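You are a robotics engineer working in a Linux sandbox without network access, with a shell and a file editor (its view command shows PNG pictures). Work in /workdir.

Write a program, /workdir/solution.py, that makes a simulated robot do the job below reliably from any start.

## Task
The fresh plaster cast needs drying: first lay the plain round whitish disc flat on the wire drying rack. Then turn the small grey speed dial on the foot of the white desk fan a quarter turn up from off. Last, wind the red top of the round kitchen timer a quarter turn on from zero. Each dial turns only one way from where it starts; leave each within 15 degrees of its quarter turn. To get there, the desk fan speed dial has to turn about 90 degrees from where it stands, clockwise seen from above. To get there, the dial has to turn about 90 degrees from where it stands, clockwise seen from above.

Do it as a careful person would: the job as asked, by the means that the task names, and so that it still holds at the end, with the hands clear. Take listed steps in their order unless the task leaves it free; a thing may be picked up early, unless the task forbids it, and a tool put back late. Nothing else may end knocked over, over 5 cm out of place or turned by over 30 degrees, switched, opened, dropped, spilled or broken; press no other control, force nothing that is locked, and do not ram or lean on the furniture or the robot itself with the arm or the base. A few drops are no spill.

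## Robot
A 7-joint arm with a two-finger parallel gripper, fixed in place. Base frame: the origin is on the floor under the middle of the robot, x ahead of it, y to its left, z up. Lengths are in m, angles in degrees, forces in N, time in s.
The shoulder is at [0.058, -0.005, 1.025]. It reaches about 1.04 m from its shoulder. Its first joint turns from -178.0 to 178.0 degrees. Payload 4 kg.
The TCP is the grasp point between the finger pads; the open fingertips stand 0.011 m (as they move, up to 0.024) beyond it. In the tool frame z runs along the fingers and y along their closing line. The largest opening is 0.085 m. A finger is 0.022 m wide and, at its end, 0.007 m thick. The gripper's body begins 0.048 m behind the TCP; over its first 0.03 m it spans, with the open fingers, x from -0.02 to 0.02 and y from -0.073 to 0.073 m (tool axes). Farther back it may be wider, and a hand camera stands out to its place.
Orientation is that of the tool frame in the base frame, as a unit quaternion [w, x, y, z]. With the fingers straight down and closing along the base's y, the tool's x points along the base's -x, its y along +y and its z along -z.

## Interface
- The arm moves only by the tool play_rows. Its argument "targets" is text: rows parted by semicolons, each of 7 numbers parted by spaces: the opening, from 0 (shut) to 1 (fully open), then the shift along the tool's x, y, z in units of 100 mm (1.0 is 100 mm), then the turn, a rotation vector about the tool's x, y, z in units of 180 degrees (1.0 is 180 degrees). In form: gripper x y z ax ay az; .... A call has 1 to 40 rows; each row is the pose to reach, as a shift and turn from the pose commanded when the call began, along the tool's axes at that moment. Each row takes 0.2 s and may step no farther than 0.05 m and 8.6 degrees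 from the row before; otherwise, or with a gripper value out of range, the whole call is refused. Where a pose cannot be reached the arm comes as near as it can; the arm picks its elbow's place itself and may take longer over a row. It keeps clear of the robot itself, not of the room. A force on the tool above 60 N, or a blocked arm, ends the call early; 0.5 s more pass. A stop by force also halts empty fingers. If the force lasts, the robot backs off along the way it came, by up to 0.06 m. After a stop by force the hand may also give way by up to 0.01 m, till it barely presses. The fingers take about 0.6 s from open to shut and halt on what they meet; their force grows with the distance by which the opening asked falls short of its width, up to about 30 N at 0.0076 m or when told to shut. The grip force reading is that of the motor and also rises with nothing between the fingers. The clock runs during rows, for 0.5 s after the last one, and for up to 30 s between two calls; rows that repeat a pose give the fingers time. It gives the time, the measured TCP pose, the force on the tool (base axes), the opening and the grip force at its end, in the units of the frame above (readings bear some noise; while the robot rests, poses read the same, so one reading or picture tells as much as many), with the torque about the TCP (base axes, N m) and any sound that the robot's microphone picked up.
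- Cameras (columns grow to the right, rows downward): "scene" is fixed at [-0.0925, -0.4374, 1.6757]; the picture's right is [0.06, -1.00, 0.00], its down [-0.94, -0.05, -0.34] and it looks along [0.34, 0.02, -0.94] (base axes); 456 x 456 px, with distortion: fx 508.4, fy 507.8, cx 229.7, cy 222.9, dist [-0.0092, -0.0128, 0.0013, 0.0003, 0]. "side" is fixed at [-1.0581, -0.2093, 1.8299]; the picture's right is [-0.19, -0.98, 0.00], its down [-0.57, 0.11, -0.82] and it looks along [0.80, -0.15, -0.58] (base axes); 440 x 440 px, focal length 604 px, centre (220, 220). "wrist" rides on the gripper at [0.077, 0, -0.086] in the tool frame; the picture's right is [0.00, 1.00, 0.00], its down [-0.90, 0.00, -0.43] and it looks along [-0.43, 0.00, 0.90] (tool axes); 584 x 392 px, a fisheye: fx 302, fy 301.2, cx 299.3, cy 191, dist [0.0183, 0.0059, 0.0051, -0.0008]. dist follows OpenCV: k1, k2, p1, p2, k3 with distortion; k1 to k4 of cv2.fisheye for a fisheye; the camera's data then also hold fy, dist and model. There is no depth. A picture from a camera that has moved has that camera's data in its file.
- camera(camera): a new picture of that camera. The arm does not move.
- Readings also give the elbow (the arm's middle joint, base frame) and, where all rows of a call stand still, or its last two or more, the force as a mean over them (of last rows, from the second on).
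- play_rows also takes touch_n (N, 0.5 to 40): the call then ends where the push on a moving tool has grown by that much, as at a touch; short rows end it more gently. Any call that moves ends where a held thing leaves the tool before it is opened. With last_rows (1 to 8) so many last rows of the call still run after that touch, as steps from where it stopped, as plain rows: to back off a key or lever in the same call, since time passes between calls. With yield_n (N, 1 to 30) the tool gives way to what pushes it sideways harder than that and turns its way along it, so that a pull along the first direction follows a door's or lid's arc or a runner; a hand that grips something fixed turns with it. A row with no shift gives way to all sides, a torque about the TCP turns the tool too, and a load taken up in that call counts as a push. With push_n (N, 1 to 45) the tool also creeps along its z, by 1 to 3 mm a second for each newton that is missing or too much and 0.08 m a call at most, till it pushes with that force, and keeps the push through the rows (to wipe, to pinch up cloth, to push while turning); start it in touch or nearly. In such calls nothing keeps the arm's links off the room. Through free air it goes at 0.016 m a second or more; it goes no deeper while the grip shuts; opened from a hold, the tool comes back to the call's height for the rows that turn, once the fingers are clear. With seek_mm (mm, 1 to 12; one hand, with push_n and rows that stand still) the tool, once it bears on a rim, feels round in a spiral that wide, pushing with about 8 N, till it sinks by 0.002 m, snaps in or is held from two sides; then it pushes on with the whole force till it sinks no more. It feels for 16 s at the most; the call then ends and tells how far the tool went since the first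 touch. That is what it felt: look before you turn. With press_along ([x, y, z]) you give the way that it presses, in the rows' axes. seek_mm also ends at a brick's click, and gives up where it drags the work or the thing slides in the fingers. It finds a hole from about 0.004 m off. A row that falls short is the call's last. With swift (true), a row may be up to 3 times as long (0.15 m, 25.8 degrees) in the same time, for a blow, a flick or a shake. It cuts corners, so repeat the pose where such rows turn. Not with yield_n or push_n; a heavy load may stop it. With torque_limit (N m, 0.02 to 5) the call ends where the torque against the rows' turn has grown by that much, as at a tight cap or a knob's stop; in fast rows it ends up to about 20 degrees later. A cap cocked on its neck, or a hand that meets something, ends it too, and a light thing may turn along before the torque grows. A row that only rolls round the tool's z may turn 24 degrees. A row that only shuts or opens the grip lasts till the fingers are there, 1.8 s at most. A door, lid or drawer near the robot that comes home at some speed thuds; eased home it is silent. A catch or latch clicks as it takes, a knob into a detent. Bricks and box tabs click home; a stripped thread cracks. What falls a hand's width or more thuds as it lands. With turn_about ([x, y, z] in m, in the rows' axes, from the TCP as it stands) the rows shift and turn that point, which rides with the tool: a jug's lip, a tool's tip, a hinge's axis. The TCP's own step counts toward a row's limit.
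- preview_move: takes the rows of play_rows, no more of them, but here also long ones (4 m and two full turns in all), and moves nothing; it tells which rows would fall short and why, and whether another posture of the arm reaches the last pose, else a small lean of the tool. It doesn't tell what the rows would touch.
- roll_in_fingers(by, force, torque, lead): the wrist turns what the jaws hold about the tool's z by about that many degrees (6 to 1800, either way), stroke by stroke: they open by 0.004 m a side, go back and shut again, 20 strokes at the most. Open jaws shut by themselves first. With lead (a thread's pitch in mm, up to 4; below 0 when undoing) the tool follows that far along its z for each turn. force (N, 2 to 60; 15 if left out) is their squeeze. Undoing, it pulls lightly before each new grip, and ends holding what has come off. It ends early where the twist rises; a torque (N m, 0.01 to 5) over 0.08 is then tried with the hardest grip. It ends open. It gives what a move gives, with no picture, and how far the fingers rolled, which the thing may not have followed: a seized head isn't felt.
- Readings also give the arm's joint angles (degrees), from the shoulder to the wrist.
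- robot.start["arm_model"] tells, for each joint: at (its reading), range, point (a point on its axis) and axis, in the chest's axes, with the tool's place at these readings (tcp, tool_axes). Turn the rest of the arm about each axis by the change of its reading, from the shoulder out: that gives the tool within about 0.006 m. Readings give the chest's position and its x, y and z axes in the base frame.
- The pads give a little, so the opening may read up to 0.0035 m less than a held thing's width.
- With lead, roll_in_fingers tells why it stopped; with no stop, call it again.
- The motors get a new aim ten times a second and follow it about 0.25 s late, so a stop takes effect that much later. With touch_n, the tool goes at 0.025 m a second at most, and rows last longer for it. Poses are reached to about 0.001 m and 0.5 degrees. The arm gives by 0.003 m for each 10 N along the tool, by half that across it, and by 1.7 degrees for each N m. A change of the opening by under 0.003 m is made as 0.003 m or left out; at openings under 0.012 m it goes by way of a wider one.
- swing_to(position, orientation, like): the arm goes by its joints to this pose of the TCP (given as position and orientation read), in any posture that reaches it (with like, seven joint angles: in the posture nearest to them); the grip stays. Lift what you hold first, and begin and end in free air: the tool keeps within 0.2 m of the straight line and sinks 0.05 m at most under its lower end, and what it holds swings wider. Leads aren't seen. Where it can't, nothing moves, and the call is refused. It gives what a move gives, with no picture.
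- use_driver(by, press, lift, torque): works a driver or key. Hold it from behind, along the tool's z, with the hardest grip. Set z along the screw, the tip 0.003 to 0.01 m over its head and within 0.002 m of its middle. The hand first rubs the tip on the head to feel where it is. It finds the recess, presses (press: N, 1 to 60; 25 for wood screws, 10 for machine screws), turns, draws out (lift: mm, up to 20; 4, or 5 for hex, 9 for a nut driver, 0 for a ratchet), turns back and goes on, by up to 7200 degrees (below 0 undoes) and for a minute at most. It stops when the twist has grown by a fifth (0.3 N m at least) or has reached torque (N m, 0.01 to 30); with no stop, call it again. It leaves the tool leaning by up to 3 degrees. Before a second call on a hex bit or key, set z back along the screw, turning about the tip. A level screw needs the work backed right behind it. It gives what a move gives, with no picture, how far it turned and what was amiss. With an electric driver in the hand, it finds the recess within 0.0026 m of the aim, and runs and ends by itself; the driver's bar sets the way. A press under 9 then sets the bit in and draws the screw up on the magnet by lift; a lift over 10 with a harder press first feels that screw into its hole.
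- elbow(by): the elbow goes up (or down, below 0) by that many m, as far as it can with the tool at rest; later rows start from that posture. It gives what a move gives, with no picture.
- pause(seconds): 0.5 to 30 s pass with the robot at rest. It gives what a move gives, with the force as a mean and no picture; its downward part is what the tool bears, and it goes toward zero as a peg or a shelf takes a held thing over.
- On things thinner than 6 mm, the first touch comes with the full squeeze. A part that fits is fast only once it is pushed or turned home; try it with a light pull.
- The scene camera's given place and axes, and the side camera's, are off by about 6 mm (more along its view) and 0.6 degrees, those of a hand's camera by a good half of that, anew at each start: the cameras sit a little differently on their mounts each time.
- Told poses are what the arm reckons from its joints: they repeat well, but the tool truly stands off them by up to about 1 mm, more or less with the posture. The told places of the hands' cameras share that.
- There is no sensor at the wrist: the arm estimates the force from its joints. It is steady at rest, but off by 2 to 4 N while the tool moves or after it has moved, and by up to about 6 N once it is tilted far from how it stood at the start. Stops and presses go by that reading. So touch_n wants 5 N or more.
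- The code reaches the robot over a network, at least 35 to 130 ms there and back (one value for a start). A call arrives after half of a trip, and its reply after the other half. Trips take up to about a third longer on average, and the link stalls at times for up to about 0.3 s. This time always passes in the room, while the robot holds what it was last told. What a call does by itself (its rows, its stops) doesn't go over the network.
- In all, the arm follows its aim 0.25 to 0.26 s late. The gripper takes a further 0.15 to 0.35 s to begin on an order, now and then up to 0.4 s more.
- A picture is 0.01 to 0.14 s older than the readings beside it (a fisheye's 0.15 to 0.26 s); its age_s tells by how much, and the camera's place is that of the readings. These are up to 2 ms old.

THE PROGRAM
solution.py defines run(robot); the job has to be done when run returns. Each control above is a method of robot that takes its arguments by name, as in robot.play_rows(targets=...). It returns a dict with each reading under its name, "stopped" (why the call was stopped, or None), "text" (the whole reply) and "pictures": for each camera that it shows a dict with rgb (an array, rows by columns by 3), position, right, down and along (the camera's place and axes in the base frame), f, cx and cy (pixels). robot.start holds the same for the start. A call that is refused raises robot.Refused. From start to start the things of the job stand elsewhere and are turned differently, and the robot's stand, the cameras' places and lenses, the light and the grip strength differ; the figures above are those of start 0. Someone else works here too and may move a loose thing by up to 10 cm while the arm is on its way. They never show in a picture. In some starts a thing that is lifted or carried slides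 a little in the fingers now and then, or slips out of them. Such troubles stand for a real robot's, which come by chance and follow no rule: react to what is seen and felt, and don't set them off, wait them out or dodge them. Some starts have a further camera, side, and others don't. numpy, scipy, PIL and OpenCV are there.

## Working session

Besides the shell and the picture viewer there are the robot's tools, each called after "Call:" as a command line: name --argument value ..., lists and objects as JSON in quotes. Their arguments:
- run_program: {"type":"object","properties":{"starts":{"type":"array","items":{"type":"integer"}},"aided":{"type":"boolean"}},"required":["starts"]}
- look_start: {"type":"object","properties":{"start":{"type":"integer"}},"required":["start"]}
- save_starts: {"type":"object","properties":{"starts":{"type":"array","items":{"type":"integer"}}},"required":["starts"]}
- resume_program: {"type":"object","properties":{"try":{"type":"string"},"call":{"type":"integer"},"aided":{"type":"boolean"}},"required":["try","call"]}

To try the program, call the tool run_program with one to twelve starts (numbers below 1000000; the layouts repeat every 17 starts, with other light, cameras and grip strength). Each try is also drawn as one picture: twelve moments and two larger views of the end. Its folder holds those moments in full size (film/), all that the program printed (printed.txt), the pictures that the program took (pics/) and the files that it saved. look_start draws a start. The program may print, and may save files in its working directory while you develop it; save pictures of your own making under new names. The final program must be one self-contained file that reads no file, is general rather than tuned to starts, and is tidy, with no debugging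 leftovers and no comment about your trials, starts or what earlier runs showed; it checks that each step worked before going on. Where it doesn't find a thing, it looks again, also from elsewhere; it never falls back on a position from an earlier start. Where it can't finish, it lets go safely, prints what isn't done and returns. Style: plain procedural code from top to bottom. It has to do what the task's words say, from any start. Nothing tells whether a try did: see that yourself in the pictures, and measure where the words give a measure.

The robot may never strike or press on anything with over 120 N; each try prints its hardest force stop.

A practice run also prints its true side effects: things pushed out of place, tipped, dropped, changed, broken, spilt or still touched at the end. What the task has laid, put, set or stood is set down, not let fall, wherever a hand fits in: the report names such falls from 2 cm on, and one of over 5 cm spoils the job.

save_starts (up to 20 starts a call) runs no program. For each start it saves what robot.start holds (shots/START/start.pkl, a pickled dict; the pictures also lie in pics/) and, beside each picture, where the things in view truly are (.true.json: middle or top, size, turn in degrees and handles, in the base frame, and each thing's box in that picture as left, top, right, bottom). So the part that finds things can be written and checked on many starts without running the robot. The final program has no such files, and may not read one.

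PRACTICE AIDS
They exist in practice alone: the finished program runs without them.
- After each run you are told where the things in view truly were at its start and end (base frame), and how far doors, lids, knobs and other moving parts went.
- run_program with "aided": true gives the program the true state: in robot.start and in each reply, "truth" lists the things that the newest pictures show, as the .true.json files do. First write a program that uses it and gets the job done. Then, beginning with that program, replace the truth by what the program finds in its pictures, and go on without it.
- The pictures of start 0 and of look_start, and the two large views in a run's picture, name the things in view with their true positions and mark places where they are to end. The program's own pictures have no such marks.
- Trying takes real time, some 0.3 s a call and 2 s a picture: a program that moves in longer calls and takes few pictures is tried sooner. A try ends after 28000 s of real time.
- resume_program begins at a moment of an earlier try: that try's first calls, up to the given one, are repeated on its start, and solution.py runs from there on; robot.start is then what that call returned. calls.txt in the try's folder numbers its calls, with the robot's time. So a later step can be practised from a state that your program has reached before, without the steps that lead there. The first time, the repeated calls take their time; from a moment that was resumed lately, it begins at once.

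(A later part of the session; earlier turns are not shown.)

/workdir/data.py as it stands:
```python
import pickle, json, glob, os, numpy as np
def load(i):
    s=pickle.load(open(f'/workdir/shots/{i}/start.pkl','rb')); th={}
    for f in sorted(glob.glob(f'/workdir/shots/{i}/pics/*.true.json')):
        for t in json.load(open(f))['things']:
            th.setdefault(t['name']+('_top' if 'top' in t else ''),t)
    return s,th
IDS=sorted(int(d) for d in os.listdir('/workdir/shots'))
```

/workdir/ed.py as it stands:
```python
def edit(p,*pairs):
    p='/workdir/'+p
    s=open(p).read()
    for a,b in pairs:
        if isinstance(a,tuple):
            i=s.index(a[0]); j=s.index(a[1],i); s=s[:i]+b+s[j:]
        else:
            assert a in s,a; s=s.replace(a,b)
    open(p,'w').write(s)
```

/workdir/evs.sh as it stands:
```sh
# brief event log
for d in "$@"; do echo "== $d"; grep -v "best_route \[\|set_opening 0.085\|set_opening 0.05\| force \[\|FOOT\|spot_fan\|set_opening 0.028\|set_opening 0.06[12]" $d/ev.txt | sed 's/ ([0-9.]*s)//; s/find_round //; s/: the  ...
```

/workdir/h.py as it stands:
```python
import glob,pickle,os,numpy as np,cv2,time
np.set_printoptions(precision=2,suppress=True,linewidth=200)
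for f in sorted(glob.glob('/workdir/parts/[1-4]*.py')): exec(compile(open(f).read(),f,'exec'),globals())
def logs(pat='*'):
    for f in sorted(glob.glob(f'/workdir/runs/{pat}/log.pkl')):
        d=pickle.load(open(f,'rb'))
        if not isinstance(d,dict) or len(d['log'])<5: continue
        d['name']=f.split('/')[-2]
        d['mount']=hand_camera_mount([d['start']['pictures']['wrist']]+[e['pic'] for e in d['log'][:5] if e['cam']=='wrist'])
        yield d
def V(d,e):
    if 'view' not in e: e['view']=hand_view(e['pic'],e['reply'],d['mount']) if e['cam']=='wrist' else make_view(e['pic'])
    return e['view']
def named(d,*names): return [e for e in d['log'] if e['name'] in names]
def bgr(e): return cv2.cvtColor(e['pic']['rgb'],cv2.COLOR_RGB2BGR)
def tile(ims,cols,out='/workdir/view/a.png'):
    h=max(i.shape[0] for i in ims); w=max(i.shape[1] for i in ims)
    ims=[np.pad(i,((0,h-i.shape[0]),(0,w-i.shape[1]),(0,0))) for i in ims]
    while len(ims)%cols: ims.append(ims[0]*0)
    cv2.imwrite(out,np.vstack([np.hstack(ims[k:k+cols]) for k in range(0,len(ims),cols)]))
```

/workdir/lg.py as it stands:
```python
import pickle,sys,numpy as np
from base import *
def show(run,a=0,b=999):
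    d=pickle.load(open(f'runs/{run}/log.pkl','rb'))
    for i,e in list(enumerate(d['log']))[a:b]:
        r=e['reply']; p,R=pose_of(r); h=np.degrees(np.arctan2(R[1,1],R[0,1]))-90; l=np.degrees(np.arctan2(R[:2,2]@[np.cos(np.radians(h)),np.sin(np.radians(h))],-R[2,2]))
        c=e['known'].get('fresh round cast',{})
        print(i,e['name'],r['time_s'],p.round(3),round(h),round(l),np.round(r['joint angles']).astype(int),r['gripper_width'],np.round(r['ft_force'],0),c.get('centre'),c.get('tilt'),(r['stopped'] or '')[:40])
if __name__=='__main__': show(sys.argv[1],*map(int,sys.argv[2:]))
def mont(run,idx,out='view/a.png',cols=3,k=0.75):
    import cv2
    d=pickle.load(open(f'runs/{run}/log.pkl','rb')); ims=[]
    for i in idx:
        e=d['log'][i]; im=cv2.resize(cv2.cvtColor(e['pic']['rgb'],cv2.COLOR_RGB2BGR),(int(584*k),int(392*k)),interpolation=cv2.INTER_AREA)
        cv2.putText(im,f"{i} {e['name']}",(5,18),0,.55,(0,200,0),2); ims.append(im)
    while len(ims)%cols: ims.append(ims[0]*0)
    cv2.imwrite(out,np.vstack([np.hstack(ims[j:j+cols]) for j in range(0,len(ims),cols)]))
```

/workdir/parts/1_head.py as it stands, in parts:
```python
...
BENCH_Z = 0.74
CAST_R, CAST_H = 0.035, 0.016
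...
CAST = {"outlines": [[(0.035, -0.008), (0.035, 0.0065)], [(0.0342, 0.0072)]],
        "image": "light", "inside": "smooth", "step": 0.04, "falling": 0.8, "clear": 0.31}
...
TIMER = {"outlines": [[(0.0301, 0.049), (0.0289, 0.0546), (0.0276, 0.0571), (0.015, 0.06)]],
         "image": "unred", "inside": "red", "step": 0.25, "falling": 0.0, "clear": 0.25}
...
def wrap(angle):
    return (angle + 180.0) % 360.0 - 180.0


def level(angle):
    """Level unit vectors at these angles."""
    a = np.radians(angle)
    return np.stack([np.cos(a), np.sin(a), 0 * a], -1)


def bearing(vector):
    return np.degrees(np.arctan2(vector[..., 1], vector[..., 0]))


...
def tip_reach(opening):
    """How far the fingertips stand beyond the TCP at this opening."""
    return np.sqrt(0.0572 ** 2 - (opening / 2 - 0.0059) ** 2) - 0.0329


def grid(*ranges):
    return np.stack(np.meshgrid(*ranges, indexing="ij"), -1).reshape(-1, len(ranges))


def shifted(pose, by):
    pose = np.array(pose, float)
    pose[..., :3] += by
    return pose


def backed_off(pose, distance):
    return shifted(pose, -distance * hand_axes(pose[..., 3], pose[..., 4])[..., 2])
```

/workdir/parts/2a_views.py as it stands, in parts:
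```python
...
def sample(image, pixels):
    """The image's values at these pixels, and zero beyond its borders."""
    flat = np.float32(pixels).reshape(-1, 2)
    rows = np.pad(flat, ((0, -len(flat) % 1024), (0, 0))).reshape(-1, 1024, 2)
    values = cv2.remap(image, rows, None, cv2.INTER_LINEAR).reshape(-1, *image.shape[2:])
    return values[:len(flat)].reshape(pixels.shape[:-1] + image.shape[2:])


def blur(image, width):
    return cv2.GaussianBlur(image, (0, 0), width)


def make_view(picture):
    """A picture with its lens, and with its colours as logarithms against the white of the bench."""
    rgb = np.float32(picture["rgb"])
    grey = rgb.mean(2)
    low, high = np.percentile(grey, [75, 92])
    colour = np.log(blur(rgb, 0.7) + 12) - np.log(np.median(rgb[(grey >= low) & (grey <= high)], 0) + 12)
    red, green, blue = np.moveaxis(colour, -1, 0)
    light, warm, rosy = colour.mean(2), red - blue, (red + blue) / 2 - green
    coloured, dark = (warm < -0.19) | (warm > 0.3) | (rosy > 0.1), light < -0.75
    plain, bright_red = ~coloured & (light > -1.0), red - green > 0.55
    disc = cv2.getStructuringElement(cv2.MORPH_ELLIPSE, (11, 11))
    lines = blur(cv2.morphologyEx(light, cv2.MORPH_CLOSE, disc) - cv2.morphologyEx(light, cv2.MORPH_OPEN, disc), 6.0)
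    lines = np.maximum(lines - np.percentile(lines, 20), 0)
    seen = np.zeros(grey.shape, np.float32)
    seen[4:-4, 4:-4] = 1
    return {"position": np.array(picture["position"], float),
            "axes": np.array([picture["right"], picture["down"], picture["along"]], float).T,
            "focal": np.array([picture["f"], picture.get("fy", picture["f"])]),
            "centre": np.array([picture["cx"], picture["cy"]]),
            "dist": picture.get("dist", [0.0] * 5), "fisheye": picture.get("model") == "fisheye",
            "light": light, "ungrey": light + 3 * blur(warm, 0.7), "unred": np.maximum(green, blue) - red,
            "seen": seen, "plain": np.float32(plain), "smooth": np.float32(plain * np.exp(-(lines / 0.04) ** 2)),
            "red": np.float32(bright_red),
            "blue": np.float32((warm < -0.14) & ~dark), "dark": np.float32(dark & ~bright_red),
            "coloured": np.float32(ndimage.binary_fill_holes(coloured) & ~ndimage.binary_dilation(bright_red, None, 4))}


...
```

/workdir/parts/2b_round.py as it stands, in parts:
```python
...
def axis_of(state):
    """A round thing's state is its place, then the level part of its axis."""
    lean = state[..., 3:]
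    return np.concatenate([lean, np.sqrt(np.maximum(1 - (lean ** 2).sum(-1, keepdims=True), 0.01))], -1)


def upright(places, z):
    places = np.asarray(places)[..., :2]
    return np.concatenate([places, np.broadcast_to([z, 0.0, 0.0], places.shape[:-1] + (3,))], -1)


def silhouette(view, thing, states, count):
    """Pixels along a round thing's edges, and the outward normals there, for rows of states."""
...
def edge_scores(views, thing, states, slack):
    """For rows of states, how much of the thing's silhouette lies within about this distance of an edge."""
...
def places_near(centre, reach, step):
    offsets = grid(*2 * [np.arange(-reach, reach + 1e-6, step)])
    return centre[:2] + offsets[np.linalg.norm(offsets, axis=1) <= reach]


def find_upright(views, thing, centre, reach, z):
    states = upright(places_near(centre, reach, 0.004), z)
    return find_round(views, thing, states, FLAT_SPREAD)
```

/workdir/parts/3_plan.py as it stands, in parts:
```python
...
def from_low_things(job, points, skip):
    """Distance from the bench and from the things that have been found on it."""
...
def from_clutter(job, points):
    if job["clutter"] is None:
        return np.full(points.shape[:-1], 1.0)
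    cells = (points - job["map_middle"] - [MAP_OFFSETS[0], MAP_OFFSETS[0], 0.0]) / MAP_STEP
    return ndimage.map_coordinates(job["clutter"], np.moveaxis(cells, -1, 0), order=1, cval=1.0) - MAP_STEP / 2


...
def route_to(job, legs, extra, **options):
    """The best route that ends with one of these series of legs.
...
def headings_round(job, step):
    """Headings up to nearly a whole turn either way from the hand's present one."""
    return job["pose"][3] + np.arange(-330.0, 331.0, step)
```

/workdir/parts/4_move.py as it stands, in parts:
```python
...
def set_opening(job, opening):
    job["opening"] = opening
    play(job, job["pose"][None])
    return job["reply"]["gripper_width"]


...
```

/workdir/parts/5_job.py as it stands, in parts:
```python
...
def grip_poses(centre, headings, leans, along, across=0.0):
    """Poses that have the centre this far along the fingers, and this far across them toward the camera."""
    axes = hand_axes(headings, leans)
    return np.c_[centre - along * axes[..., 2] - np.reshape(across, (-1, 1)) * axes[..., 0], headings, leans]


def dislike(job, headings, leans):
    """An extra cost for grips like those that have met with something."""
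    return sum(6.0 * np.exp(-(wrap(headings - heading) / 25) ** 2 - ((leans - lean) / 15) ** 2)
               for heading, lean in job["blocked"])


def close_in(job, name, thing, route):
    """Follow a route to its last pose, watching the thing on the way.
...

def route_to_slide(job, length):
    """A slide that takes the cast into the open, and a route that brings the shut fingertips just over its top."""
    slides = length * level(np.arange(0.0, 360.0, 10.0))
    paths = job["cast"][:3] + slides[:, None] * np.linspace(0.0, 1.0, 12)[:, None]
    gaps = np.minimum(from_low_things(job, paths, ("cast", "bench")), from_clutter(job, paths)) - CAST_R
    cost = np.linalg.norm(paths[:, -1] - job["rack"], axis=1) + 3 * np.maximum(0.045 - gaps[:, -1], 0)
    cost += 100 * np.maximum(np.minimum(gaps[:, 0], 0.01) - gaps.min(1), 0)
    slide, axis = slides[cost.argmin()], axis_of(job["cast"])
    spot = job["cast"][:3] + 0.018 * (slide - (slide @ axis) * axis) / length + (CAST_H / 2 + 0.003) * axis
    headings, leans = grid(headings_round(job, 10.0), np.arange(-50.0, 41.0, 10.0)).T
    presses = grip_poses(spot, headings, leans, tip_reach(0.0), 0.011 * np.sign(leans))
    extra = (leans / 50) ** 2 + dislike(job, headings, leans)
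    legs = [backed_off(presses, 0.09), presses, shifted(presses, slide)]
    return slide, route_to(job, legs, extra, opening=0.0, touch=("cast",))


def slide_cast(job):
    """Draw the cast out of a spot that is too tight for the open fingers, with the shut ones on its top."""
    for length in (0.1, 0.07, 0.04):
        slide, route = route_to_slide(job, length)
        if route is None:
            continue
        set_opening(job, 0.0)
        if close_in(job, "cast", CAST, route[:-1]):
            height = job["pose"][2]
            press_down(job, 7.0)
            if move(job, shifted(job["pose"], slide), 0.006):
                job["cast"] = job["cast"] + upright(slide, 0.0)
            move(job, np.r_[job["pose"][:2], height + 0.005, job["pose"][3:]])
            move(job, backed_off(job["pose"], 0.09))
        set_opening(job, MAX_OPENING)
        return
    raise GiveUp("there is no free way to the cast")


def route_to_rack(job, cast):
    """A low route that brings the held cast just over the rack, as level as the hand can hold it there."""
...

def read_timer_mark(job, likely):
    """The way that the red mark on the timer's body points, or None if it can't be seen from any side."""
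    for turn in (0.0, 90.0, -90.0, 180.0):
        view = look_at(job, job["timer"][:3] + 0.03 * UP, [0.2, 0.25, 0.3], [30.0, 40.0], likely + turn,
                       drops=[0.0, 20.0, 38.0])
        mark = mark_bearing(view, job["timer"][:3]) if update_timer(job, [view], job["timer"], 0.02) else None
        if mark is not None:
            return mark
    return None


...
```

Call:
run_program --starts '[19,23,26,30]' --aided true

```text
start 19: the program ran to its end; ended at 305 s after 192 calls; force stops 0; side effects: none; picture: runs/017_start19/film.png
truly, at the start (base frame, m): fresh round cast middle [0.175, -0.697, 0.748], turned 82.0 degrees; drying rack top [0.095, -0.485, 0.771], turned 0.0 degrees; desk fan speed dial middle [0.243, -0.535, 0.781], turned to 0.0 degrees (shut 0.0, open 120.0); dial middle [-0.014, -0.68, 0.788], turned to 0.0 degrees (shut 0.0, open 355.0); alginate jar lid middle [-0.1, -0.455, 0.842], turned 0.0 degrees; plaster jar lid middle [-0.215, -0.455, 0.842], turned 0.0 degrees; alginate jar middle [-0.1, -0.455, 0.792], turned 0.0 degrees; plaster jar middle [-0.215, -0.455, 0.792], turned 0.0 degrees; mixing stick middle [-0.206, -0.562, 0.811], turned 0.0 degrees; water jug middle [-0.355, -0.48, 0.812], turned -160.0 degrees; mixing stick middle [-0.206, -0.585, 0.811], turned 0.0 degrees; mixing stick middle [-0.206, -0.608, 0.811], turned 0.0 degrees; stick pot middle [-0.22, -0.585, 0.782], turned 0.0 degrees; drying rack middle [0.095, -0.484, 0.756], turned 0.0 degrees; powder spoon middle [-0.065, -0.575, 0.749], turned 4.0 degrees
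truly, at the end (base frame, m): fresh round cast middle [0.121, -0.455, 0.779], turned 127.0 degrees; drying rack top [0.095, -0.485, 0.771], turned 0.0 degrees; desk fan speed dial middle [0.243, -0.535, 0.781], turned to 89.6 degrees (shut 0.0, open 120.0); dial middle [-0.013, -0.682, 0.788], turned to 91.6 degrees (shut 0.0, open 355.0); desk fan vanes middle [0.258, -0.535, 1.006], turned to 22602.5 degrees (shut 0.0, open 360.0); drying rack middle [0.095, -0.484, 0.756], turned 0.0 degrees; desk fan head middle [0.33, -0.535, 1.006], turned to 0.2 degrees (shut 0.0, open 25.0); alginate jar lid middle [-0.1, -0.455, 0.842], turned 0.0 degrees; powder spoon middle [-0.065, -0.575, 0.749], turned 4.0 degrees; alginate jar middle [-0.1, -0.455, 0.792], turned 0.0 degrees; desk fan middle [0.305, -0.535, 0.876], turned 0.0 degrees; kitchen timer middle [-0.013, -0.682, 0.757], turned -1.0 degrees; square mould middle [0.055, -0.71, 0.755], turned 8.0 degrees; plaster jar lid middle [-0.215, -0.455, 0.842], turned 0.0 degrees; mixing stick middle [-0.206, -0.562, 0.811], turned 0.0 degrees; mixing stick middle [-0.206, -0.585, 0.811], turned 0.0 degrees
truly, parts that move: desk fan speed dial turns from 0 (shut) to 120 (open) degrees: 0 at the start, 0 to 89.6 on the way, 89.6 at the end; dial turns from 0 (shut) to 355 (open) degrees: 0 at the start, 0 to 93.2 on the way, 91.6 at the end; desk fan vanes turns from 0 (shut) to 360 (open) degrees: -0 at the start, -0 to 22602.5 on the way, 22602.5 at the end; desk fan head turns from 0 (shut) to 25 (open) degrees: 0 at the start, 0 to 0.2 on the way, 0.2 at the end; kitchen scale tare button slides from 0 (shut) to 2 (open) mm: -0 at the start, -0 to -0 on the way, -0 at the end; vibrator plate slides from 0 (shut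) to 3 (open) mm: -0 at the start, -0 to -0 on the way, -0 at the end

start 23: the program ran to its end; ended at 262 s after 155 calls; force stops 0; side effects: none; picture: runs/017_start23/film.png
truly, at the start (base frame, m): fresh round cast middle [0.679, -0.374, 0.748], turned -87.0 degrees; drying rack top [0.375, -0.311, 0.771], turned 45.0 degrees; desk fan speed dial middle [0.515, -0.242, 0.781], turned to 0.0 degrees (shut 0.0, open 120.0); dial middle [0.436, -0.526, 0.788], turned to 0.0 degrees (shut 0.0, open 355.0); desk fan head middle [0.576, -0.181, 1.006], turned to 0.0 degrees (shut 0.0, open 25.0); desk fan vanes middle [0.525, -0.231, 1.006], turned to -0.0 degrees (shut 0.0, open 360.0); desk fan middle [0.559, -0.198, 0.876], turned 45.0 degrees; desk fan plug middle [0.761, -0.158, 0.9], turned -45.0 degrees; desk fan cord middle [0.721, -0.158, 0.777]
truly, at the end (base frame, m): fresh round cast middle [0.354, -0.291, 0.779], turned -88.0 degrees; drying rack top [0.375, -0.311, 0.771], turned 45.0 degrees; desk fan speed dial middle [0.515, -0.242, 0.781], turned to 90.8 degrees (shut 0.0, open 120.0); dial middle [0.438, -0.528, 0.788], turned to 91.8 degrees (shut 0.0, open 355.0); desk fan vanes middle [0.526, -0.231, 1.006], turned to 21995.0 degrees (shut 0.0, open 360.0); drying rack middle [0.374, -0.311, 0.756], turned 45.0 degrees; desk fan head middle [0.576, -0.181, 1.006], turned to 0.2 degrees (shut 0.0, open 25.0); alginate jar lid middle [0.216, -0.428, 0.842], turned 45.0 degrees; powder spoon middle [0.325, -0.488, 0.749], turned 49.0 degrees; alginate jar middle [0.216, -0.428, 0.792], turned 45.0 degrees; desk fan middle [0.559, -0.198, 0.876], turned 45.0 degrees; kitchen timer middle [0.438, -0.528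, 0.757], turned 44.0 degrees; square mould middle [0.505, -0.499, 0.755], turned 53.0 degrees; plaster jar lid middle [0.134, -0.509, 0.842], turned 45.0 degrees; mixing stick middle [0.216, -0.579, 0.811], turned 45.0 degrees; mixing stick middle [0.232, -0.595, 0.811], turned 45.0 degrees
truly, parts that move: desk fan speed dial turns from 0 (shut) to 120 (open) degrees: 0 at the start, 0 to 90.8 on the way, 90.8 at the end; dial turns from 0 (shut) to 355 (open) degrees: 0 at the start, 0 to 93.6 on the way, 91.8 at the end; desk fan head turns from 0 (shut) to 25 (open) degrees: 0 at the start, 0 to 0.2 on the way, 0.2 at the end; desk fan vanes turns from 0 (shut) to 360 (open) degrees: -0 at the start, -0 to 21995 on the way, 21995 at the end; vibrator plate slides from 0 (shut) to 3 (open) mm: -0 at the start, -0 to -0 on the way, -0 at the end; kitchen scale tare button slides from 0 (shut) to 2 (open) mm: -0 at the start, -0 to -0 on the way, -0 at the end

start 26: the program ran to its end; ended at 237 s after 154 calls; force stops 0; side effects: none; picture: runs/017_start26/film.png
truly, at the start (base frame, m): fresh round cast middle [0.205, -0.755, 0.748], turned 91.0 degrees; drying rack top [0.095, -0.485, 0.771], turned 0.0 degrees; desk fan speed dial middle [0.243, -0.535, 0.781], turned to 0.0 degrees (shut 0.0, open 120.0); dial middle [-0.014, -0.68, 0.788], turned to 0.0 degrees (shut 0.0, open 355.0); alginate jar lid middle [-0.1, -0.455, 0.842], turned 0.0 degrees; desk fan vanes middle [0.258, -0.535, 1.006], turned to -0.0 degrees (shut 0.0, open 360.0); plaster jar lid middle [-0.215, -0.455, 0.842], turned 0.0 degrees; alginate jar middle [-0.1, -0.455, 0.792], turned 0.0 degrees; desk fan head middle [0.33, -0.535, 1.006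], turned to 0.0 degrees (shut 0.0, open 25.0); drying rack middle [0.095, -0.484, 0.756], turned 0.0 degrees; plaster jar middle [-0.215, -0.455, 0.792], turned 0.0 degrees; mixing stick middle [-0.206, -0.562, 0.811], turned 0.0 degrees; powder spoon middle [-0.065, -0.575, 0.749], turned 4.0 degrees; mixing stick middle [-0.206, -0.585, 0.811], turned 0.0 degrees; mixing stick middle [-0.206, -0.608, 0.811], turned 0.0 degrees
truly, at the end (base frame, m): fresh round cast middle [0.096, -0.456, 0.779], turned 91.0 degrees; drying rack top [0.095, -0.485, 0.771], turned 0.0 degrees; desk fan speed dial middle [0.243, -0.535, 0.781], turned to 91.0 degrees (shut 0.0, open 120.0); dial middle [-0.014, -0.681, 0.788], turned to 92.2 degrees (shut 0.0, open 355.0); desk fan vanes middle [0.258, -0.535, 1.006], turned to 21286.8 degrees (shut 0.0, open 360.0); drying rack middle [0.095, -0.484, 0.756], turned 0.0 degrees; alginate jar lid middle [-0.1, -0.455, 0.842], turned 0.0 degrees; desk fan head middle [0.33, -0.535, 1.006], turned to 0.2 degrees (shut 0.0, open 25.0); alginate jar middle [-0.1, -0.455, 0.792], turned 0.0 degrees; powder spoon middle [-0.065, -0.575, 0.749], turned 4.0 degrees; desk fan middle [0.305, -0.535, 0.876], turned 0.0 degrees; kitchen timer middle [-0.014, -0.681, 0.757], turned -1.0 degrees; plaster jar lid middle [-0.215, -0.455, 0.842], turned 0.0 degrees; square mould middle [0.055, -0.71, 0.755], turned 8.0 degrees; mixing stick middle [-0.206, -0.562, 0.811], turned 0.0 degrees; mixing stick middle [-0.206, -0.585, 0.811], turned 0.0 degrees
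truly, parts that move: desk fan speed dial turns from 0 (shut) to 120 (open) degrees: 0 at the start, 0 to 91 on the way, 91 at the end; dial turns from 0 (shut) to 355 (open) degrees: 0 at the start, 0 to 93.9 on the way, 92.2 at the end; desk fan vanes turns from 0 (shut) to 360 (open) degrees: -0 at the start, -0 to 21286.8 on the way, 21286.8 at the end; desk fan head turns from 0 (shut) to 25 (open) degrees: 0 at the start, 0 to 0.2 on the way, 0.2 at the end; vibrator plate slides from 0 (shut) to 3 (open) mm: -0 at the start, -0 to -0 on the way, -0 at the end; kitchen scale tare button slides from 0 (shut) to 2 (open) mm: -0 at the start, -0 to -0 on the way, -0 at the end

start 30: the program ran to its end; ended at 263 s after 171 calls; force stops 0; side effects: none; picture: runs/017_start30/film.png
truly, at the start (base frame, m): fresh round cast middle [0.337, -0.67, 0.748], turned 68.0 degrees; drying rack top [0.145, -0.435, 0.771], turned 0.0 degrees; desk fan speed dial middle [0.293, -0.485, 0.781], turned to 0.0 degrees (shut 0.0, open 120.0); dial middle [0.224, -0.705, 0.788], turned to 0.0 degrees (shut 0.0, open 355.0); desk fan vanes middle [0.308, -0.485, 1.006], turned to -0.0 degrees (shut 0.0, open 360.0); desk fan head middle [0.38, -0.485, 1.006], turned to 0.0 degrees (shut 0.0, open 25.0); drying rack middle [0.145, -0.434, 0.756], turned 0.0 degrees; desk fan middle [0.355, -0.485, 0.876], turned 0.0 degrees
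truly, at the end (base frame, m): fresh round cast middle [0.146, -0.404, 0.779], turned 146.0 degrees; drying rack top [0.145, -0.435, 0.771], turned 0.0 degrees; desk fan speed dial middle [0.293, -0.484, 0.781], turned to 89.4 degrees (shut 0.0, open 120.0); dial middle [0.226, -0.703, 0.788], turned to 91.0 degrees (shut 0.0, open 355.0); desk fan vanes middle [0.308, -0.484, 1.006], turned to 23107.1 degrees (shut 0.0, open 360.0); drying rack middle [0.145, -0.434, 0.756], turned 0.0 degrees; alginate jar lid middle [-0.05, -0.405, 0.842], turned 0.0 degrees; desk fan head middle [0.379, -0.485, 1.006], turned to 0.2 degrees (shut 0.0, open 25.0); alginate jar middle [-0.05, -0.405, 0.792], turned 0.0 degrees; powder spoon middle [-0.015, -0.525, 0.749], turned 4.0 degrees; desk fan middle [0.355, -0.485, 0.876], turned 0.0 degrees; plaster jar lid middle [-0.165, -0.405, 0.842], turned 0.0 degrees; square mould middle [0.105, -0.66, 0.755], turned 8.0 degrees; mixing stick middle [-0.156, -0.512, 0.811], turned 0.0 degrees; plaster jar middle [-0.165, -0.405, 0.792], turned 0.0 degrees; mixing stick middle [-0.156, -0.535, 0.811], turned 0.0 degrees
truly, parts that move: desk fan speed dial turns from 0 (shut) to 120 (open) degrees: 0 at the start, 0 to 89.4 on the way, 89.4 at the end; dial turns from 0 (shut) to 355 (open) degrees: 0 at the start, 0 to 92.8 on the way, 91 at the end; desk fan vanes turns from 0 (shut) to 360 (open) degrees: -0 at the start, -0 to 23107.1 on the way, 23107.1 at the end; desk fan head turns from 0 (shut) to 25 (open) degrees: 0 at the start, 0 to 0.2 on the way, 0.2 at the end; vibrator plate slides from 0 (shut) to 3 (open) mm: -0 at the start, -0 to -0 on the way, -0 at the end; kitchen scale tare button slides from 0 (shut)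 to 2 (open) mm: -0 at the start, -0 to -0 on the way, -0 at the end
```

```bash
cd /workdir && for s in 19 23 26 30; do sh evs.sh runs/017_start$s | grep -v "TIMER\|find_rack\|KNOB\|pointer\|^  2 " | awk '!/CAST 3/ || $5>0.3' | cut -c1-150| grep -v "SOUND" ; done; grep -h SOUND runs/017_start19/ev.txt | cut -c1-220 | head -8
```

```text
== runs/017_start19
  8  39.0 CAST 3 0.515 err [ 0.4 -0.5  0. ] tilt 0/0
  8  39.0 CAST 3 0.517 err [ 0.1 -0.3  0.1] tilt 3/0
  8  39.0 lies_on_rack False
  8  45.3 set_opening 0.000
  9  47.6 CAST 1 0.559 err [ 0.7 -0.5  0. ] tilt 0/0
  9  47.6 CAST 1 0.559 err [ 0.7 -0.5  0. ] tilt 0/0
 10  51.8 CAST 1 0.618 err [ 0.7 -0.4  0. ] tilt 0/0
 10  51.8 CAST 1 0.617 err [ 0.7 -0.4  0. ] tilt 0/0
 10  54.0 close_in True
 10  58.5 press_down [2.4, 5.8, 7.3] [ 0.191 -0.7    0.773 -5.    30.   ] [0.1909, -0.7005, 0.7827]
 10  66.0 slide_cast
 13  84.9 CAST 3 0.499 err [ 0.5 -0.5  0. ] tilt 0/0
 13  84.9 CAST 3 0.499 err [ 0.3 -0.2  0.5] tilt 3/0
 13  84.9 lies_on_rack False
 14  95.3 CAST 1 0.581 err [ 0.8 -0.6  0. ] tilt 0/0
 14  95.3 CAST 1 0.581 err [ 0.8 -0.6  0. ] tilt 0/0
 15  99.5 CAST 1 0.631 err [ 1.2 -0.4  0. ] tilt 0/0
 15  99.5 CAST 1 0.632 err [ 1.2 -0.4  0. ] tilt 0/0
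 15 101.9 close_in True
 15 103.5 set_opening 0.070
 15 111.5 STOP stopped in row 11 touch [1.4, 4.9, -1.0]
 15 111.5 set_down [ 0.116 -0.459  0.793 29.839 40.051]
 18 129.0 CAST 3 0.440 err [-0.3 -0.9  0. ] tilt 0/0
 18 129.0 CAST 3 0.456 err [ 0.2 -0.7 -1.2] tilt 3/0
 18 129.0 lies_on_rack True
 24 217.1 mark_bearing -90.000 0.000 0.000
 24 217.1 timer_reading 0.000
 26 230.4 close_in False
 30 265.4 mark_bearing -90.000 0.000 0.000
 30 265.4 timer_reading 0.000
 32 278.5 close_in True
 32 284.9 press_down [3.6, 4.3, 15.8] [-0.014 -0.679  0.786 14.839  0.   ] [-0.0133, -0.6812, 0.798]
 33 301.8 mark_bearing -91.000 91.900 -1.000
 33 301.8 timer_reading 90.670
== runs/017_start23
  8  48.7 CAST 3 0.502 err [-0.3 -0.5  0. ] tilt 0/0
  8  48.7 CAST 3 0.508 err [ 0.6  0.1 -1.8] tilt 3/0
  8  48.7 lies_on_rack False
  8  54.9 set_opening 0.000
  9  57.2 CAST 1 0.364 err [ 0.2 -0.4  0. ] tilt 0/0
  9  57.2 CAST 1 0.365 err [ 0.2 -0.4  0. ] tilt 0/0
 10  61.6 CAST 1 0.374 err [-0.1 -0.4  0. ] tilt 0/0
 10  61.6 CAST 1 0.374 err [-0.1 -0.4  0. ] tilt 0/0
 10  64.0 close_in True
 10  68.1 press_down [-3.1, -0.1, 9.2] [ 0.659 -0.379  0.775 33.    30.   ] [0.6595, -0.3791, 0.7819]
 10  75.8 slide_cast
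 13  87.2 CAST 3 0.512 err [-0.9 -0.9  0. ] tilt 0/0
 13  87.2 CAST 3 0.494 err [-1.7 -1.9 -0.2] tilt 5/0
 13  87.2 lies_on_rack False
 14  98.0 CAST 1 0.643 err [-0.5 -1.1  0. ] tilt 0/0
 14  98.0 CAST 1 0.643 err [-0.5 -1.1  0. ] tilt 0/0
 15 102.5 CAST 1 0.523 err [-0.4 -1.1  0. ] tilt 0/0
 15 102.5 CAST 1 0.522 err [-0.4 -1.   0. ] tilt 0/0
 15 105.1 close_in True
 15 107.0 set_opening 0.069
 15 115.1 STOP stopped in row 10 touch [-2.1, -1.8, -0.1]
 15 115.1 set_down [ 0.353 -0.293  0.792 58.027 10.021]
 18 133.3 CAST 3 0.429 err [-0.8  0.1  0. ] tilt 0/0
 18 133.3 CAST 3 0.465 err [-0.4  0.2 -1.4] tilt 1/0
 18 133.3 lies_on_rack True
 24 217.9 mark_bearing -45.000 0.000 45.000
 24 217.9 timer_reading 0.000
 26 232.8 close_in True
 26 239.4 press_down [-3.4, 0.9, 16.7] [ 0.434 -0.527  0.788 78.027 10.   ] [0.4354, -0.5292, 0.8001]
 27 256.4 mark_bearing -45.000 92.400 44.000
 27 256.4 timer_reading 91.640
== runs/017_start26
  8  37.3 CAST 3 0.443 err [-0.2  0.3  0. ] tilt 0/0
  8  37.3 CAST 3 0.453 err [-0.2  0.3 -0.3] tilt 3/0
  8  37.3 lies_on_rack False
  8  43.4 set_opening 0.000
  9  45.8 CAST 1 0.461 err [-0.7  0.7  0. ] tilt 0/0
  9  45.8 CAST 1 0.460 err [-0.7  0.7  0. ] tilt 0/0
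 10  50.0 CAST 1 0.536 err [-0.5  0.7  0. ] tilt 0/0
 10  50.0 CAST 1 0.536 err [-0.5  0.7  0. ] tilt 0/0
 10  52.5 close_in True
 10  56.3 press_down [-0.9, 2.1, 9.0] [  0.2    -0.738   0.775 -28.     20.   ] [0.2004, -0.7382, 0.7823]
 10  63.8 slide_cast
 13  73.1 CAST 3 0.568 err [-0.1 -0.6  0. ] tilt 0/0
 13  73.1 CAST 3 0.580 err [-0.3 -0.6 -0.1] tilt 3/0
 13  73.1 lies_on_rack False
 14  80.2 CAST 1 0.537 err [-0.1 -0.7  0. ] tilt 0/0
 14  80.2 CAST 1 0.537 err [-0.1 -0.7  0. ] tilt 0/0
 15  84.5 CAST 1 0.584 err [-0.7 -0.8  0. ] tilt 0/0
 15  84.5 CAST 1 0.584 err [-0.7 -0.8  0. ] tilt 0/0
 15  86.8 close_in True
 15  88.6 set_opening 0.070
 15  96.5 STOP stopped in row 10 touch [-1.4, 1.6, 1.7]
 15  96.5 set_down [ 0.094 -0.456  0.792 12.093 10.145]
 18 115.1 CAST 3 0.475 err [-0.7  0.7  0. ] tilt 0/0
 18 115.1 CAST 3 0.483 err [-0.6  0.2 -1.4] tilt 1/0
 18 115.1 lies_on_rack True
 24 196.5 mark_bearing -90.000 0.000 0.000
 24 196.5 timer_reading 0.000
 26 210.1 close_in True
 26 216.5 press_down [0.2, 5.3, 15.9] [-0.014 -0.679  0.786 32.093  0.   ] [-0.0145, -0.6805, 0.7979]
 27 232.7 mark_bearing -90.000 92.700 -1.000
 27 232.7 timer_reading 91.740
== runs/017_start30
  8  43.9 CAST 3 0.529 err [-0.1 -0.2  0. ] tilt 0/0
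  8  43.9 CAST 3 0.538 err [-0.8 -0.   0.4] tilt 2/0
  8  43.9 lies_on_rack False
  8  50.0 set_opening 0.000
  9  52.7 CAST 1 0.661 err [-0.8 -0.4  0. ] tilt 0/0
  9  52.7 CAST 1 0.661 err [-0.8 -0.4  0. ] tilt 0/0
 10  57.1 CAST 1 0.611 err [-0.9  0.   0. ] tilt 0/0
 10  57.1 CAST 1 0.611 err [-0.9  0.   0. ] tilt 0/0
 10  59.4 close_in True
 10  63.4 press_down [-1.0, 3.0, 8.0] [  0.314  -0.659   0.774 -17.     40.   ] [0.3143, -0.6594, 0.7811]
 10  71.0 slide_cast
 13  83.2 CAST 3 0.537 err [-0.4 -0.4  0. ] tilt 0/0
 13  83.2 CAST 3 0.530 err [ 0.  -0.4 -0.8] tilt 2/0
 13  83.2 lies_on_rack False
 14  90.3 CAST 1 0.647 err [0.1 0.4 0. ] tilt 0/0
 14  90.3 CAST 1 0.647 err [0.1 0.4 0. ] tilt 0/0
 15  94.5 CAST 1 0.671 err [-0.7  0.3  0. ] tilt 0/0
 15  94.5 CAST 1 0.671 err [-0.7  0.3  0. ] tilt 0/0
 15  96.9 close_in True
 15  98.6 set_opening 0.070
 15 106.0 STOP stopped in row 7 touch [-1.7, 0.8, 0.1]
 15 106.0 set_down [ 0.141 -0.409  0.801 37.678 29.988]
 18 122.3 CAST 3 0.465 err [-0.7  0.1  0. ] tilt 0/0
 18 122.3 CAST 3 0.476 err [-0.5  0.1 -0.6] tilt 3/0
 18 122.3 lies_on_rack True
 24 203.3 mark_bearing None 0.000 92.000
 25 208.5 mark_bearing 2.000 0.000 92.000
 25 208.5 timer_reading 0.000
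 27 220.9 close_in True
 27 228.5 press_down [-2.9, 4.4, 16.3] [  0.222  -0.703   0.786 147.678 -10.   ] [0.2243, -0.703, 0.7998]
 27 244.1 press_down [-2.7, 5.1, 14.1] [  0.221  -0.701   0.788 147.678 -10.   ] [0.2234, -0.7015, 0.7989]
 28 255.7 mark_bearing 2.000 91.700 92.000
 28 255.7 timer_reading 90.520
 19 162.1 SOUND None about the tool's z of: [140.0, -310.0]|chest position: [0.0, 0.0, 1.0248]|chest axes: [[1.0, 0.0, 0.0], [0.0, 1.0, 0.0], [0.0, 0.0, 1.0]]|heard: click
```

```bash
cd /workdir && for s in 19 23 26 30; do python lg.py 017_start$s 10 12 | sed 's/.*\] 0\.0[0-9]* //'; done; python lg.py 017_start19 13 17|cut -c1-170; sh evs.sh runs/017_start19 | grep "^ 2[4-6]"; grep -h SOUND runs/017_*/ev.txt | sed 's/SOUND.*|//'; python -c "
import lg; lg.mont('017_start19',[9,10,15,25,26,32])"
```

```text
[ 2.  3. -1.] [0.175, -0.697, 0.748] 0 
[ 2.  5. -2.] [0.27, -0.715, 0.748] 0 
[-3. -3.  0.] [0.679, -0.374, 0.748] 0 
[-1. -2. -1.] [0.58, -0.391, 0.748] 0 
[1. 1. 0.] [0.205, -0.755, 0.748] 0 
[-0.  0.  1.] [0.17, -0.66, 0.748] 0 
[-0.  2.  0.] [0.337, -0.67, 0.748] 0 
[-0.  1.  0.] [0.249, -0.619, 0.748] 0 
13 survey 84.9 [ 0.165 -0.638  0.986] -35 30 [ -91   37    3   73  -32   58 -108] 0.0853 [ 1.  6. -0.] [0.27, -0.715, 0.748] 0 
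14 close_in 95.3 [ 0.208 -0.699  0.831] -15 40 [-98  63 -10  56 -36  58 -82] 0.0853 [ 3.  4. -1.] [0.27, -0.715, 0.748] 0 
15 close_in 99.5 [ 0.243 -0.708  0.789] -15 40 [-95  68 -10  54 -36  54 -83] 0.0853 [ 3.  5. -1.] [0.27, -0.715, 0.748] 0 
16 survey 116.3 [ 0.048 -0.498  0.928] 30 30 [-110   47  -12   66  -14   88  -47] 0.0853 [ 4.  2. -3.] [0.121, -0.455, 0.779] 0 
 24 217.1 TIMER 1 0.593 err [ 0.6 -0.7] 
 24 217.1 mark_bearing -90.000 0.000 0.000
 24 217.1 timer_reading 0.000
 25 226.0 TIMER 1 0.304 err [ 1.1 -0. ] 
 25 226.0 TIMER 1 0.304 err [ 1.1 -0. ] 
 26 229.3 TIMER 1 0.226 err [1.2 0.1] 
 26 229.3 TIMER 1 0.226 err [1.2 0.1] 
 26 230.4 close_in False
 19 162.1 heard: click
 19 167.2 heard: click
 19 148.4 heard: click
 19 155.2 heard: click
```

View /workdir/view/a.png

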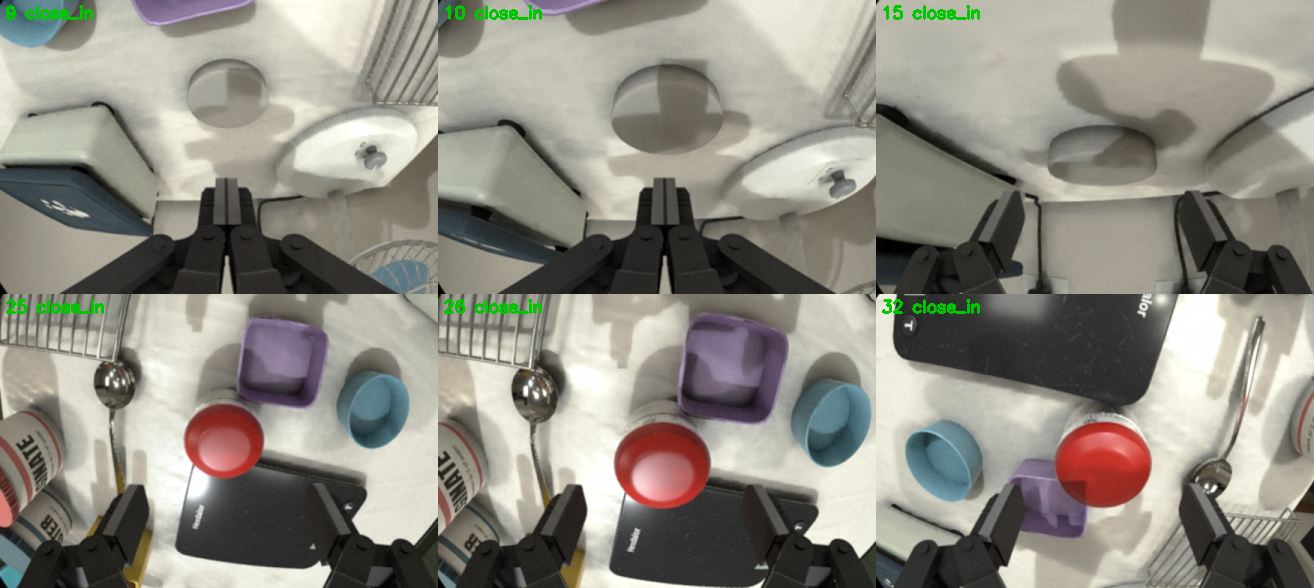

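```bash
cd /workdir && cat > t_red.py <<'E'
from h import *
R=[]
for d in logs('01[4-7]_*'):
    for i,e in enumerate(d['log']):
        t=e['known'].get('dial')
        if not t or e['cam']!='wrist': continue
        c=np.array(t['centre']); 
        if np.linalg.norm(np.array(e['pic']['position'])-c)>0.35: continue
        v=V(d,e); st=upright(c,BENCH_Z)
        if sample(v['seen'],silhouette(v,TIMER,st,24)[0]).mean()<0.7 or e['name'] not in('close_in','read_timer_mark'): continue
        rgb=np.float32(e['pic']['rgb']); grey=rgb.mean(2); low,high=np.percentile(grey,[75,92])
        col=np.log(blur(rgb,0.7)+12)-np.log(np.median(rgb[(grey>=low)&(grey<=high)],0)+12); rg=col[...,0]-col[...,1]
        st=find_upright([dict(v,red=v['seen']*0+1)],TIMER,c,0.0041,BENCH_Z)[0]
        p=places_near(c,0.3,0.004); far=upright(p[np.linalg.norm(p-c[:2],axis=1)>0.03],BENCH_Z)
        row=[]
        for m in (rg>0.55,ndimage.binary_fill_holes(rg>0.55),ndimage.binary_fill_holes(rg>0.35),rg>0.25):
            w=dict(v,red=np.float32(m)); row+=[edge_scores([w],TIMER,st[None],0.001)[0],edge_scores([w],TIMER,far[::2],0.0015).max()]
        R.append(row)
        if row[2]<0.42: print(d['name'],i,e['name'],np.array(row))
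        e.pop('view')
print(len(R)); print(np.percentile(R,[0,5,50,95,100],axis=0))
E
python t_red.py
```

```text
015_start14 20 read_timer_mark [0.36 0.03 0.36 0.03 0.48 0.04 0.48 0.04]
149
[[0.22 0.01 0.36 0.01 0.48 0.01 0.48 0.01]
 [0.36 0.01 0.58 0.01 0.58 0.01 0.57 0.02]
 [0.61 0.03 0.64 0.03 0.64 0.03 0.64 0.04]
 [0.66 0.05 0.66 0.05 0.66 0.22 0.66 0.22]
 [0.67 0.14 0.67 0.14 0.67 0.25 0.67 0.25]]
```

```bash
cd /workdir && python - <<'E'
from ed import edit
edit('parts/2a_views.py',("plain, bright_red = ~coloured & (light > -1.0), red - green > 0.55","plain, bright_red = ~coloured & (light > -1.0), ndimage.binary_fill_holes(red - green > 0.5)"))
edit('parts/5_job.py',(('def route_to_slide(','        set_opening(job, 0.0)\n        if close_in(job, "cast", CAST, route[:-1])'),'''def slides_into_open(job):
    """Short slides of the cast, best first: those that meet nothing, and end in the open and near the rack."""
    lengths, ways = grid([0.04, 0.07, 0.1], np.arange(0.0, 360.0, 15.0)).T
    slides = lengths[:, None] * level(ways)
    paths = job["cast"][:3] + slides[:, None] * np.linspace(0.0, 1.0, 12)[:, None]
    gaps = np.minimum(from_low_things(job, paths, ("cast", "bench")), from_clutter(job, paths)) - CAST_R
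    cost = np.linalg.norm(paths[:, -1] - job["rack"], axis=1) + 3 * np.maximum(0.045 - gaps[:, -1], 0)
    cost += 100 * np.maximum(np.minimum(gaps[:, 0], 0.01) - gaps.min(1), 0)
    return slides[np.argsort(cost)]


def route_to_slide(job, slide):
    """A route that brings the shut fingertips just over the cast's top, and from there along the slide."""
    axis = axis_of(job["cast"])
    spot = job["cast"][:3] + 0.018 * (slide - (slide @ axis) * axis) / np.linalg.norm(slide) + (CAST_H / 2 + 0.003) * axis
    headings, leans = grid(headings_round(job, 10.0), np.arange(-50.0, 41.0, 10.0)).T
    presses = grip_poses(spot, headings, leans, tip_reach(0.0), 0.011 * np.sign(leans))
    extra = (leans / 50) ** 2 + dislike(job, headings, leans)
    legs = [backed_off(presses, 0.09), presses, shifted(presses, slide)]
    return route_to(job, legs, extra, opening=0.0, touch=("cast",))


def slide_cast(job):
    """Draw the cast out of a spot that is too tight for the open fingers, with the shut ones on its top."""
    for slide in slides_into_open(job)[:6]:
        route = route_to_slide(job, slide)
        if route is None:
            continue
'''))
E
cat s_map3.py; cat sim.py | head -60
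```

```text
from sim import *
import sys
def go(job,route):
    j=np.radians([job['reply']['joint angles']]); p=job['pose']
    for r in route:
        for t in np.linspace(0,1,8)[1:]: j=reach_for(job['arm'],j,(p+(r-p)*t)[None],3)
        p=r
    job['pose']=p; job['reply']=dict(job['reply'],**{'joint angles':np.degrees(j[0])})
for i in map(int,sys.argv[1:]):
    job=true_job(i); print('layout',i,'shoulder',(job['arm']['points'][1]-job['fan'])@turned(job['fan_yaw']),job['C'])
    p0=job['pose']
    us=job['C'][0]+np.arange(-.08,.101,.03); print('      ',' '.join('%24.2f'%u for u in us))
    for v in job['C'][1]+np.array([.02,0,-.015]):
        row=[]
        for u in us:
            if not free_spot(job,u,v): row.append('%24s'%'.'); continue
            put_hand(job,p0); put_cast(job,u,v); g=route_to_cast(job)
            if g is None:
                for L in (.1,.07,.04):
                    s,r=route_to_slide(job,L)
                    if r is not None: break
                row.append('%24s'%('NONE' if r is None else 'slide %.2f %d/%d'%(L,r[-1,3]-job['fan_yaw'],r[-1,4]))); continue
            go(job,g); st=job['cast'].copy(); job['cast']=None; job['reply']['gripper_width']=.068
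            lift=BENCH_Z+CARRY_H-st[2]; go(job,[shifted(job['pose'],lift*UP)]); st[2]+=lift
            r=route_to_rack(job,(st,job['pose']))
            row.append('%24s'%('%d/%d > '%(g[-1,3]-job['fan_yaw'],g[-1,4])+('NOCARRY' if r is None else '%d/%d%s'%(r[-1,3]-job['fan_yaw'],r[-1,4],' up' if r[0,2]>(r[1,2]+job['pose'][2])/2+.01 else ''))))
        print('%6.2f'%v,' '.join(row))
import glob,pickle,numpy as np,cv2,time
np.set_printoptions(precision=3,suppress=True,linewidth=220)
for f in sorted(glob.glob('/workdir/parts/[1-5]*.py')): exec(compile(open(f).read(),f,'exec'),globals())
from data import load
BOXES=[(0.007,-0.35,.085,.075,.098),(-.188,-.175,.04,.04,.04),(-.198,-.285,.04,.04,.04),(-.373,-.235,.085,.11,.03),(-.343,.08,.048,.048,.112),(-.458,.08,.048,.048,.112)]
def true_job(i):
    while 'desk fan' not in load(i)[1]: i+=17
    s,th=load(i)
    k=np.array(th['desk fan speed dial']['centre']) if 'desk fan speed dial' in th else None
    f=th['desk fan']; yaw=f['yaw']; 
    if k is None: k=np.array(f['centre'])-0.062*level(yaw)
    k[2]=BENCH_Z
    job=dict(arm=arm_model(s),fan=k,fan_yaw=bearing(np.array(f['centre'])-k),blocked=[],opening=MAX_OPENING)
    job['rack']=fan_point(job,-.148,.05,0); job['rack_yaw']=job['fan_yaw']
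    job['map_middle']=fan_point(job,-.15,-.1,0)
    P=(np.dstack(np.meshgrid(MAP_OFFSETS,MAP_OFFSETS,[0],indexing='ij'))+job['map_middle']-k)@turned(job['fan_yaw'])
    tops=np.zeros(P.shape[:2])
    for u,v,a,b,h in BOXES:
        r=0.012
        tops=np.maximum(tops,h*(np.hypot(np.maximum(np.abs(P[...,0]-u)-a+r,0),np.maximum(np.abs(P[...,1]-v)-b+r,0))<r))
    job['tops']=tops; job['clutter']=ndimage.distance_transform_edt(np.arange(0.0,0.2,MAP_STEP)>=tops[...,None],MAP_STEP)
    L=i%17
    T={7:(-.08,-.173),12:(-.052,-.206),14:(-.23,-.387),16:(-.093,-.179),13:(-.069,-.22)}.get(L,(-.257,-.145))
    C={0:(-.058,-.178),1:(-.028,-.192),2:(-.068,-.162),3:(-.025,-.166),4:(-.053,-.198),5:(-.053,-.209),6:(.023,-.209),8:(-.057,-.192),9:(-.038,-.22),10:(-.03,-.165),11:(-.048,-.213),15:(-.092,-.178),13:(.044,-.185)}.get(L,(-.158,-.09))
    job['timer']=upright(fan_point(job,*T,0),BENCH_Z); job['T']=T; job['C']=C
    put_cast(job,*C); put_hand(job,np.r_[fan_point(job,-.16,-.1,.24),job['fan_yaw']-20,20])
    return job
def put_cast(job,u,v): job['cast']=upright(fan_point(job,u,v,0),BENCH_Z+CAST_H/2)
def put_hand(job,pose):
    d=bearing(pose[:3]-job['arm']['points'][0])
    seed=np.radians([[wrap(d),20,0,80,0,80,wrap(pose[3]-d-180)]])
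    j=reach_for(job['arm'],seed,pose[None],20)[0]
    job['pose']=pose; job['reply']={'joint angles':np.degrees(j),'gripper_width':MAX_OPENING}
def free_spot(job,u,v):
    if np.hypot(u-.062,v)<.105+.037: return False
    if np.hypot(u-job['T'][0],v-job['T'][1])<.068: return False
    for a,b,c,d,h in BOXES+[(-.148,.05,.073,.092,0)]:
        if np.hypot(max(abs(u-a)-c,0),max(abs(v-b)-d,0))<.039: return False
    return u<.2
```

```bash
cd /workdir && python - <<'E'
from ed import edit
edit('s_map3.py',("""                for L in (.1,.07,.04):
                    s,r=route_to_slide(job,L)
""","""                for s in slides_into_open(job)[:6]:
                    r=route_to_slide(job,s); L=np.linalg.norm(s)
"""),("'slide %.2f %d/%d'%(L,","'slide %.2f@%d %d/%d'%(L,wrap(bearing(s)-job['fan_yaw']),"),("route_to_rack(job,(st,job['pose']))","route_to_rack(job,st)"),("np.arange(-.08,.101,.03)","np.arange(0.04,.101,.03)"))
E
export OMP_NUM_THREADS=1 OPENBLAS_NUM_THREADS=1; (timeout 560 python s_map3.py 6 9 11 1 > /tmp/a.txt & timeout 560 python s_map3.py 13 5 4 3 > /tmp/b.txt; wait); cat /tmp/a.txt /tmp/b.txt
```

```text
layout 6 shoulder [-0.151  0.498  0.285] (0.023, -0.209)
                           0.06                     0.09                     0.12
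 -0.19           -10/40 > 50/40             0/40 > 45/40     slide 0.10@-179 0/40
 -0.21      slide 0.10@150 0/30    slide 0.10@165 -10/40      slide 0.10@165 0/40
 -0.22    slide 0.10@150 -20/40    slide 0.10@150 -10/40    slide 0.10@150 -10/40
layout 9 shoulder [-0.188  0.534  0.285] (-0.038, -0.22)
                           0.00                     0.03                     0.06
 -0.20           -30/40 > 45/40           -20/40 > 40/40           -20/40 > 40/40
 -0.22           -40/40 > 50/40           -40/40 > 50/40    slide 0.10@150 -20/40
 -0.23           -50/40 > 40/40    slide 0.10@135 -30/40    slide 0.10@150 -30/40
layout 11 shoulder [-0.188  0.485  0.285] (-0.048, -0.213)
                          -0.01                     0.02                     0.05
 -0.19           -20/30 > 40/30           -20/40 > 40/40           -10/40 > 50/40
 -0.21           -40/40 > 50/40           -30/40 > 45/40           -30/40 > 45/40
 -0.23           -50/30 > 40/30    slide 0.10@135 -20/30    slide 0.10@150 -20/30
layout 1 shoulder [-0.156  0.491  0.285] (-0.028, -0.192)
                           0.01                     0.04                     0.07
 -0.17             0/30 > 30/30            10/30 > 40/30             0/40 > 60/40
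 -0.19           -30/40 > 45/40           -20/40 > 40/40           -10/40 > 50/40
 -0.21           -30/40 > 45/40           -30/40 > 45/40      slide 0.10@165 0/30
layout 13 shoulder [-0.237  0.481  0.285] (0.044, -0.185)
                           0.08                     0.11                     0.14
 -0.17             0/40 > 45/40     slide 0.10@-180 0/40                     NONE
 -0.18           -10/40 > 65/40    slide 0.07@-180 10/30                     NONE
 -0.20      slide 0.04@165 0/30    slide 0.07@165 -10/40                     NONE
layout 5 shoulder [-0.187  0.481  0.285] (-0.053, -0.209)
                          -0.01                     0.02                     0.05
 -0.19           -20/30 > 40/30           -20/40 > 40/40           -10/40 > 50/40
 -0.21           -30/30 > 30/30           -30/40 > 45/40           -30/40 > 45/40
 -0.22           -40/40 > 50/40           -40/40 > 50/40    slide 0.10@150 -20/30
layout 4 shoulder [-0.188  0.533  0.285] (-0.053, -0.198)
                          -0.01                     0.02                     0.05
 -0.18          -10/20 > -10/20           -10/30 > 35/30           -10/40 > 50/40
 -0.20           -30/30 > 30/30           -30/40 > 45/40           -20/40 > 40/40
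 -0.21           -40/40 > 50/40           -30/40 > 45/40           -30/40 > 45/40
layout 3 shoulder [-0.154  0.538  0.285] (-0.025, -0.166)
                           0.01                     0.05                     0.08
 -0.15             0/40 > 45/40    slide 0.10@179 -20/40     slide 0.10@-165 0/40
 -0.17             0/30 > 30/30             0/40 > 45/40             0/40 > 45/40
 -0.18           -10/30 > 35/30           -10/40 > 50/40           -10/40 > 50/40
```

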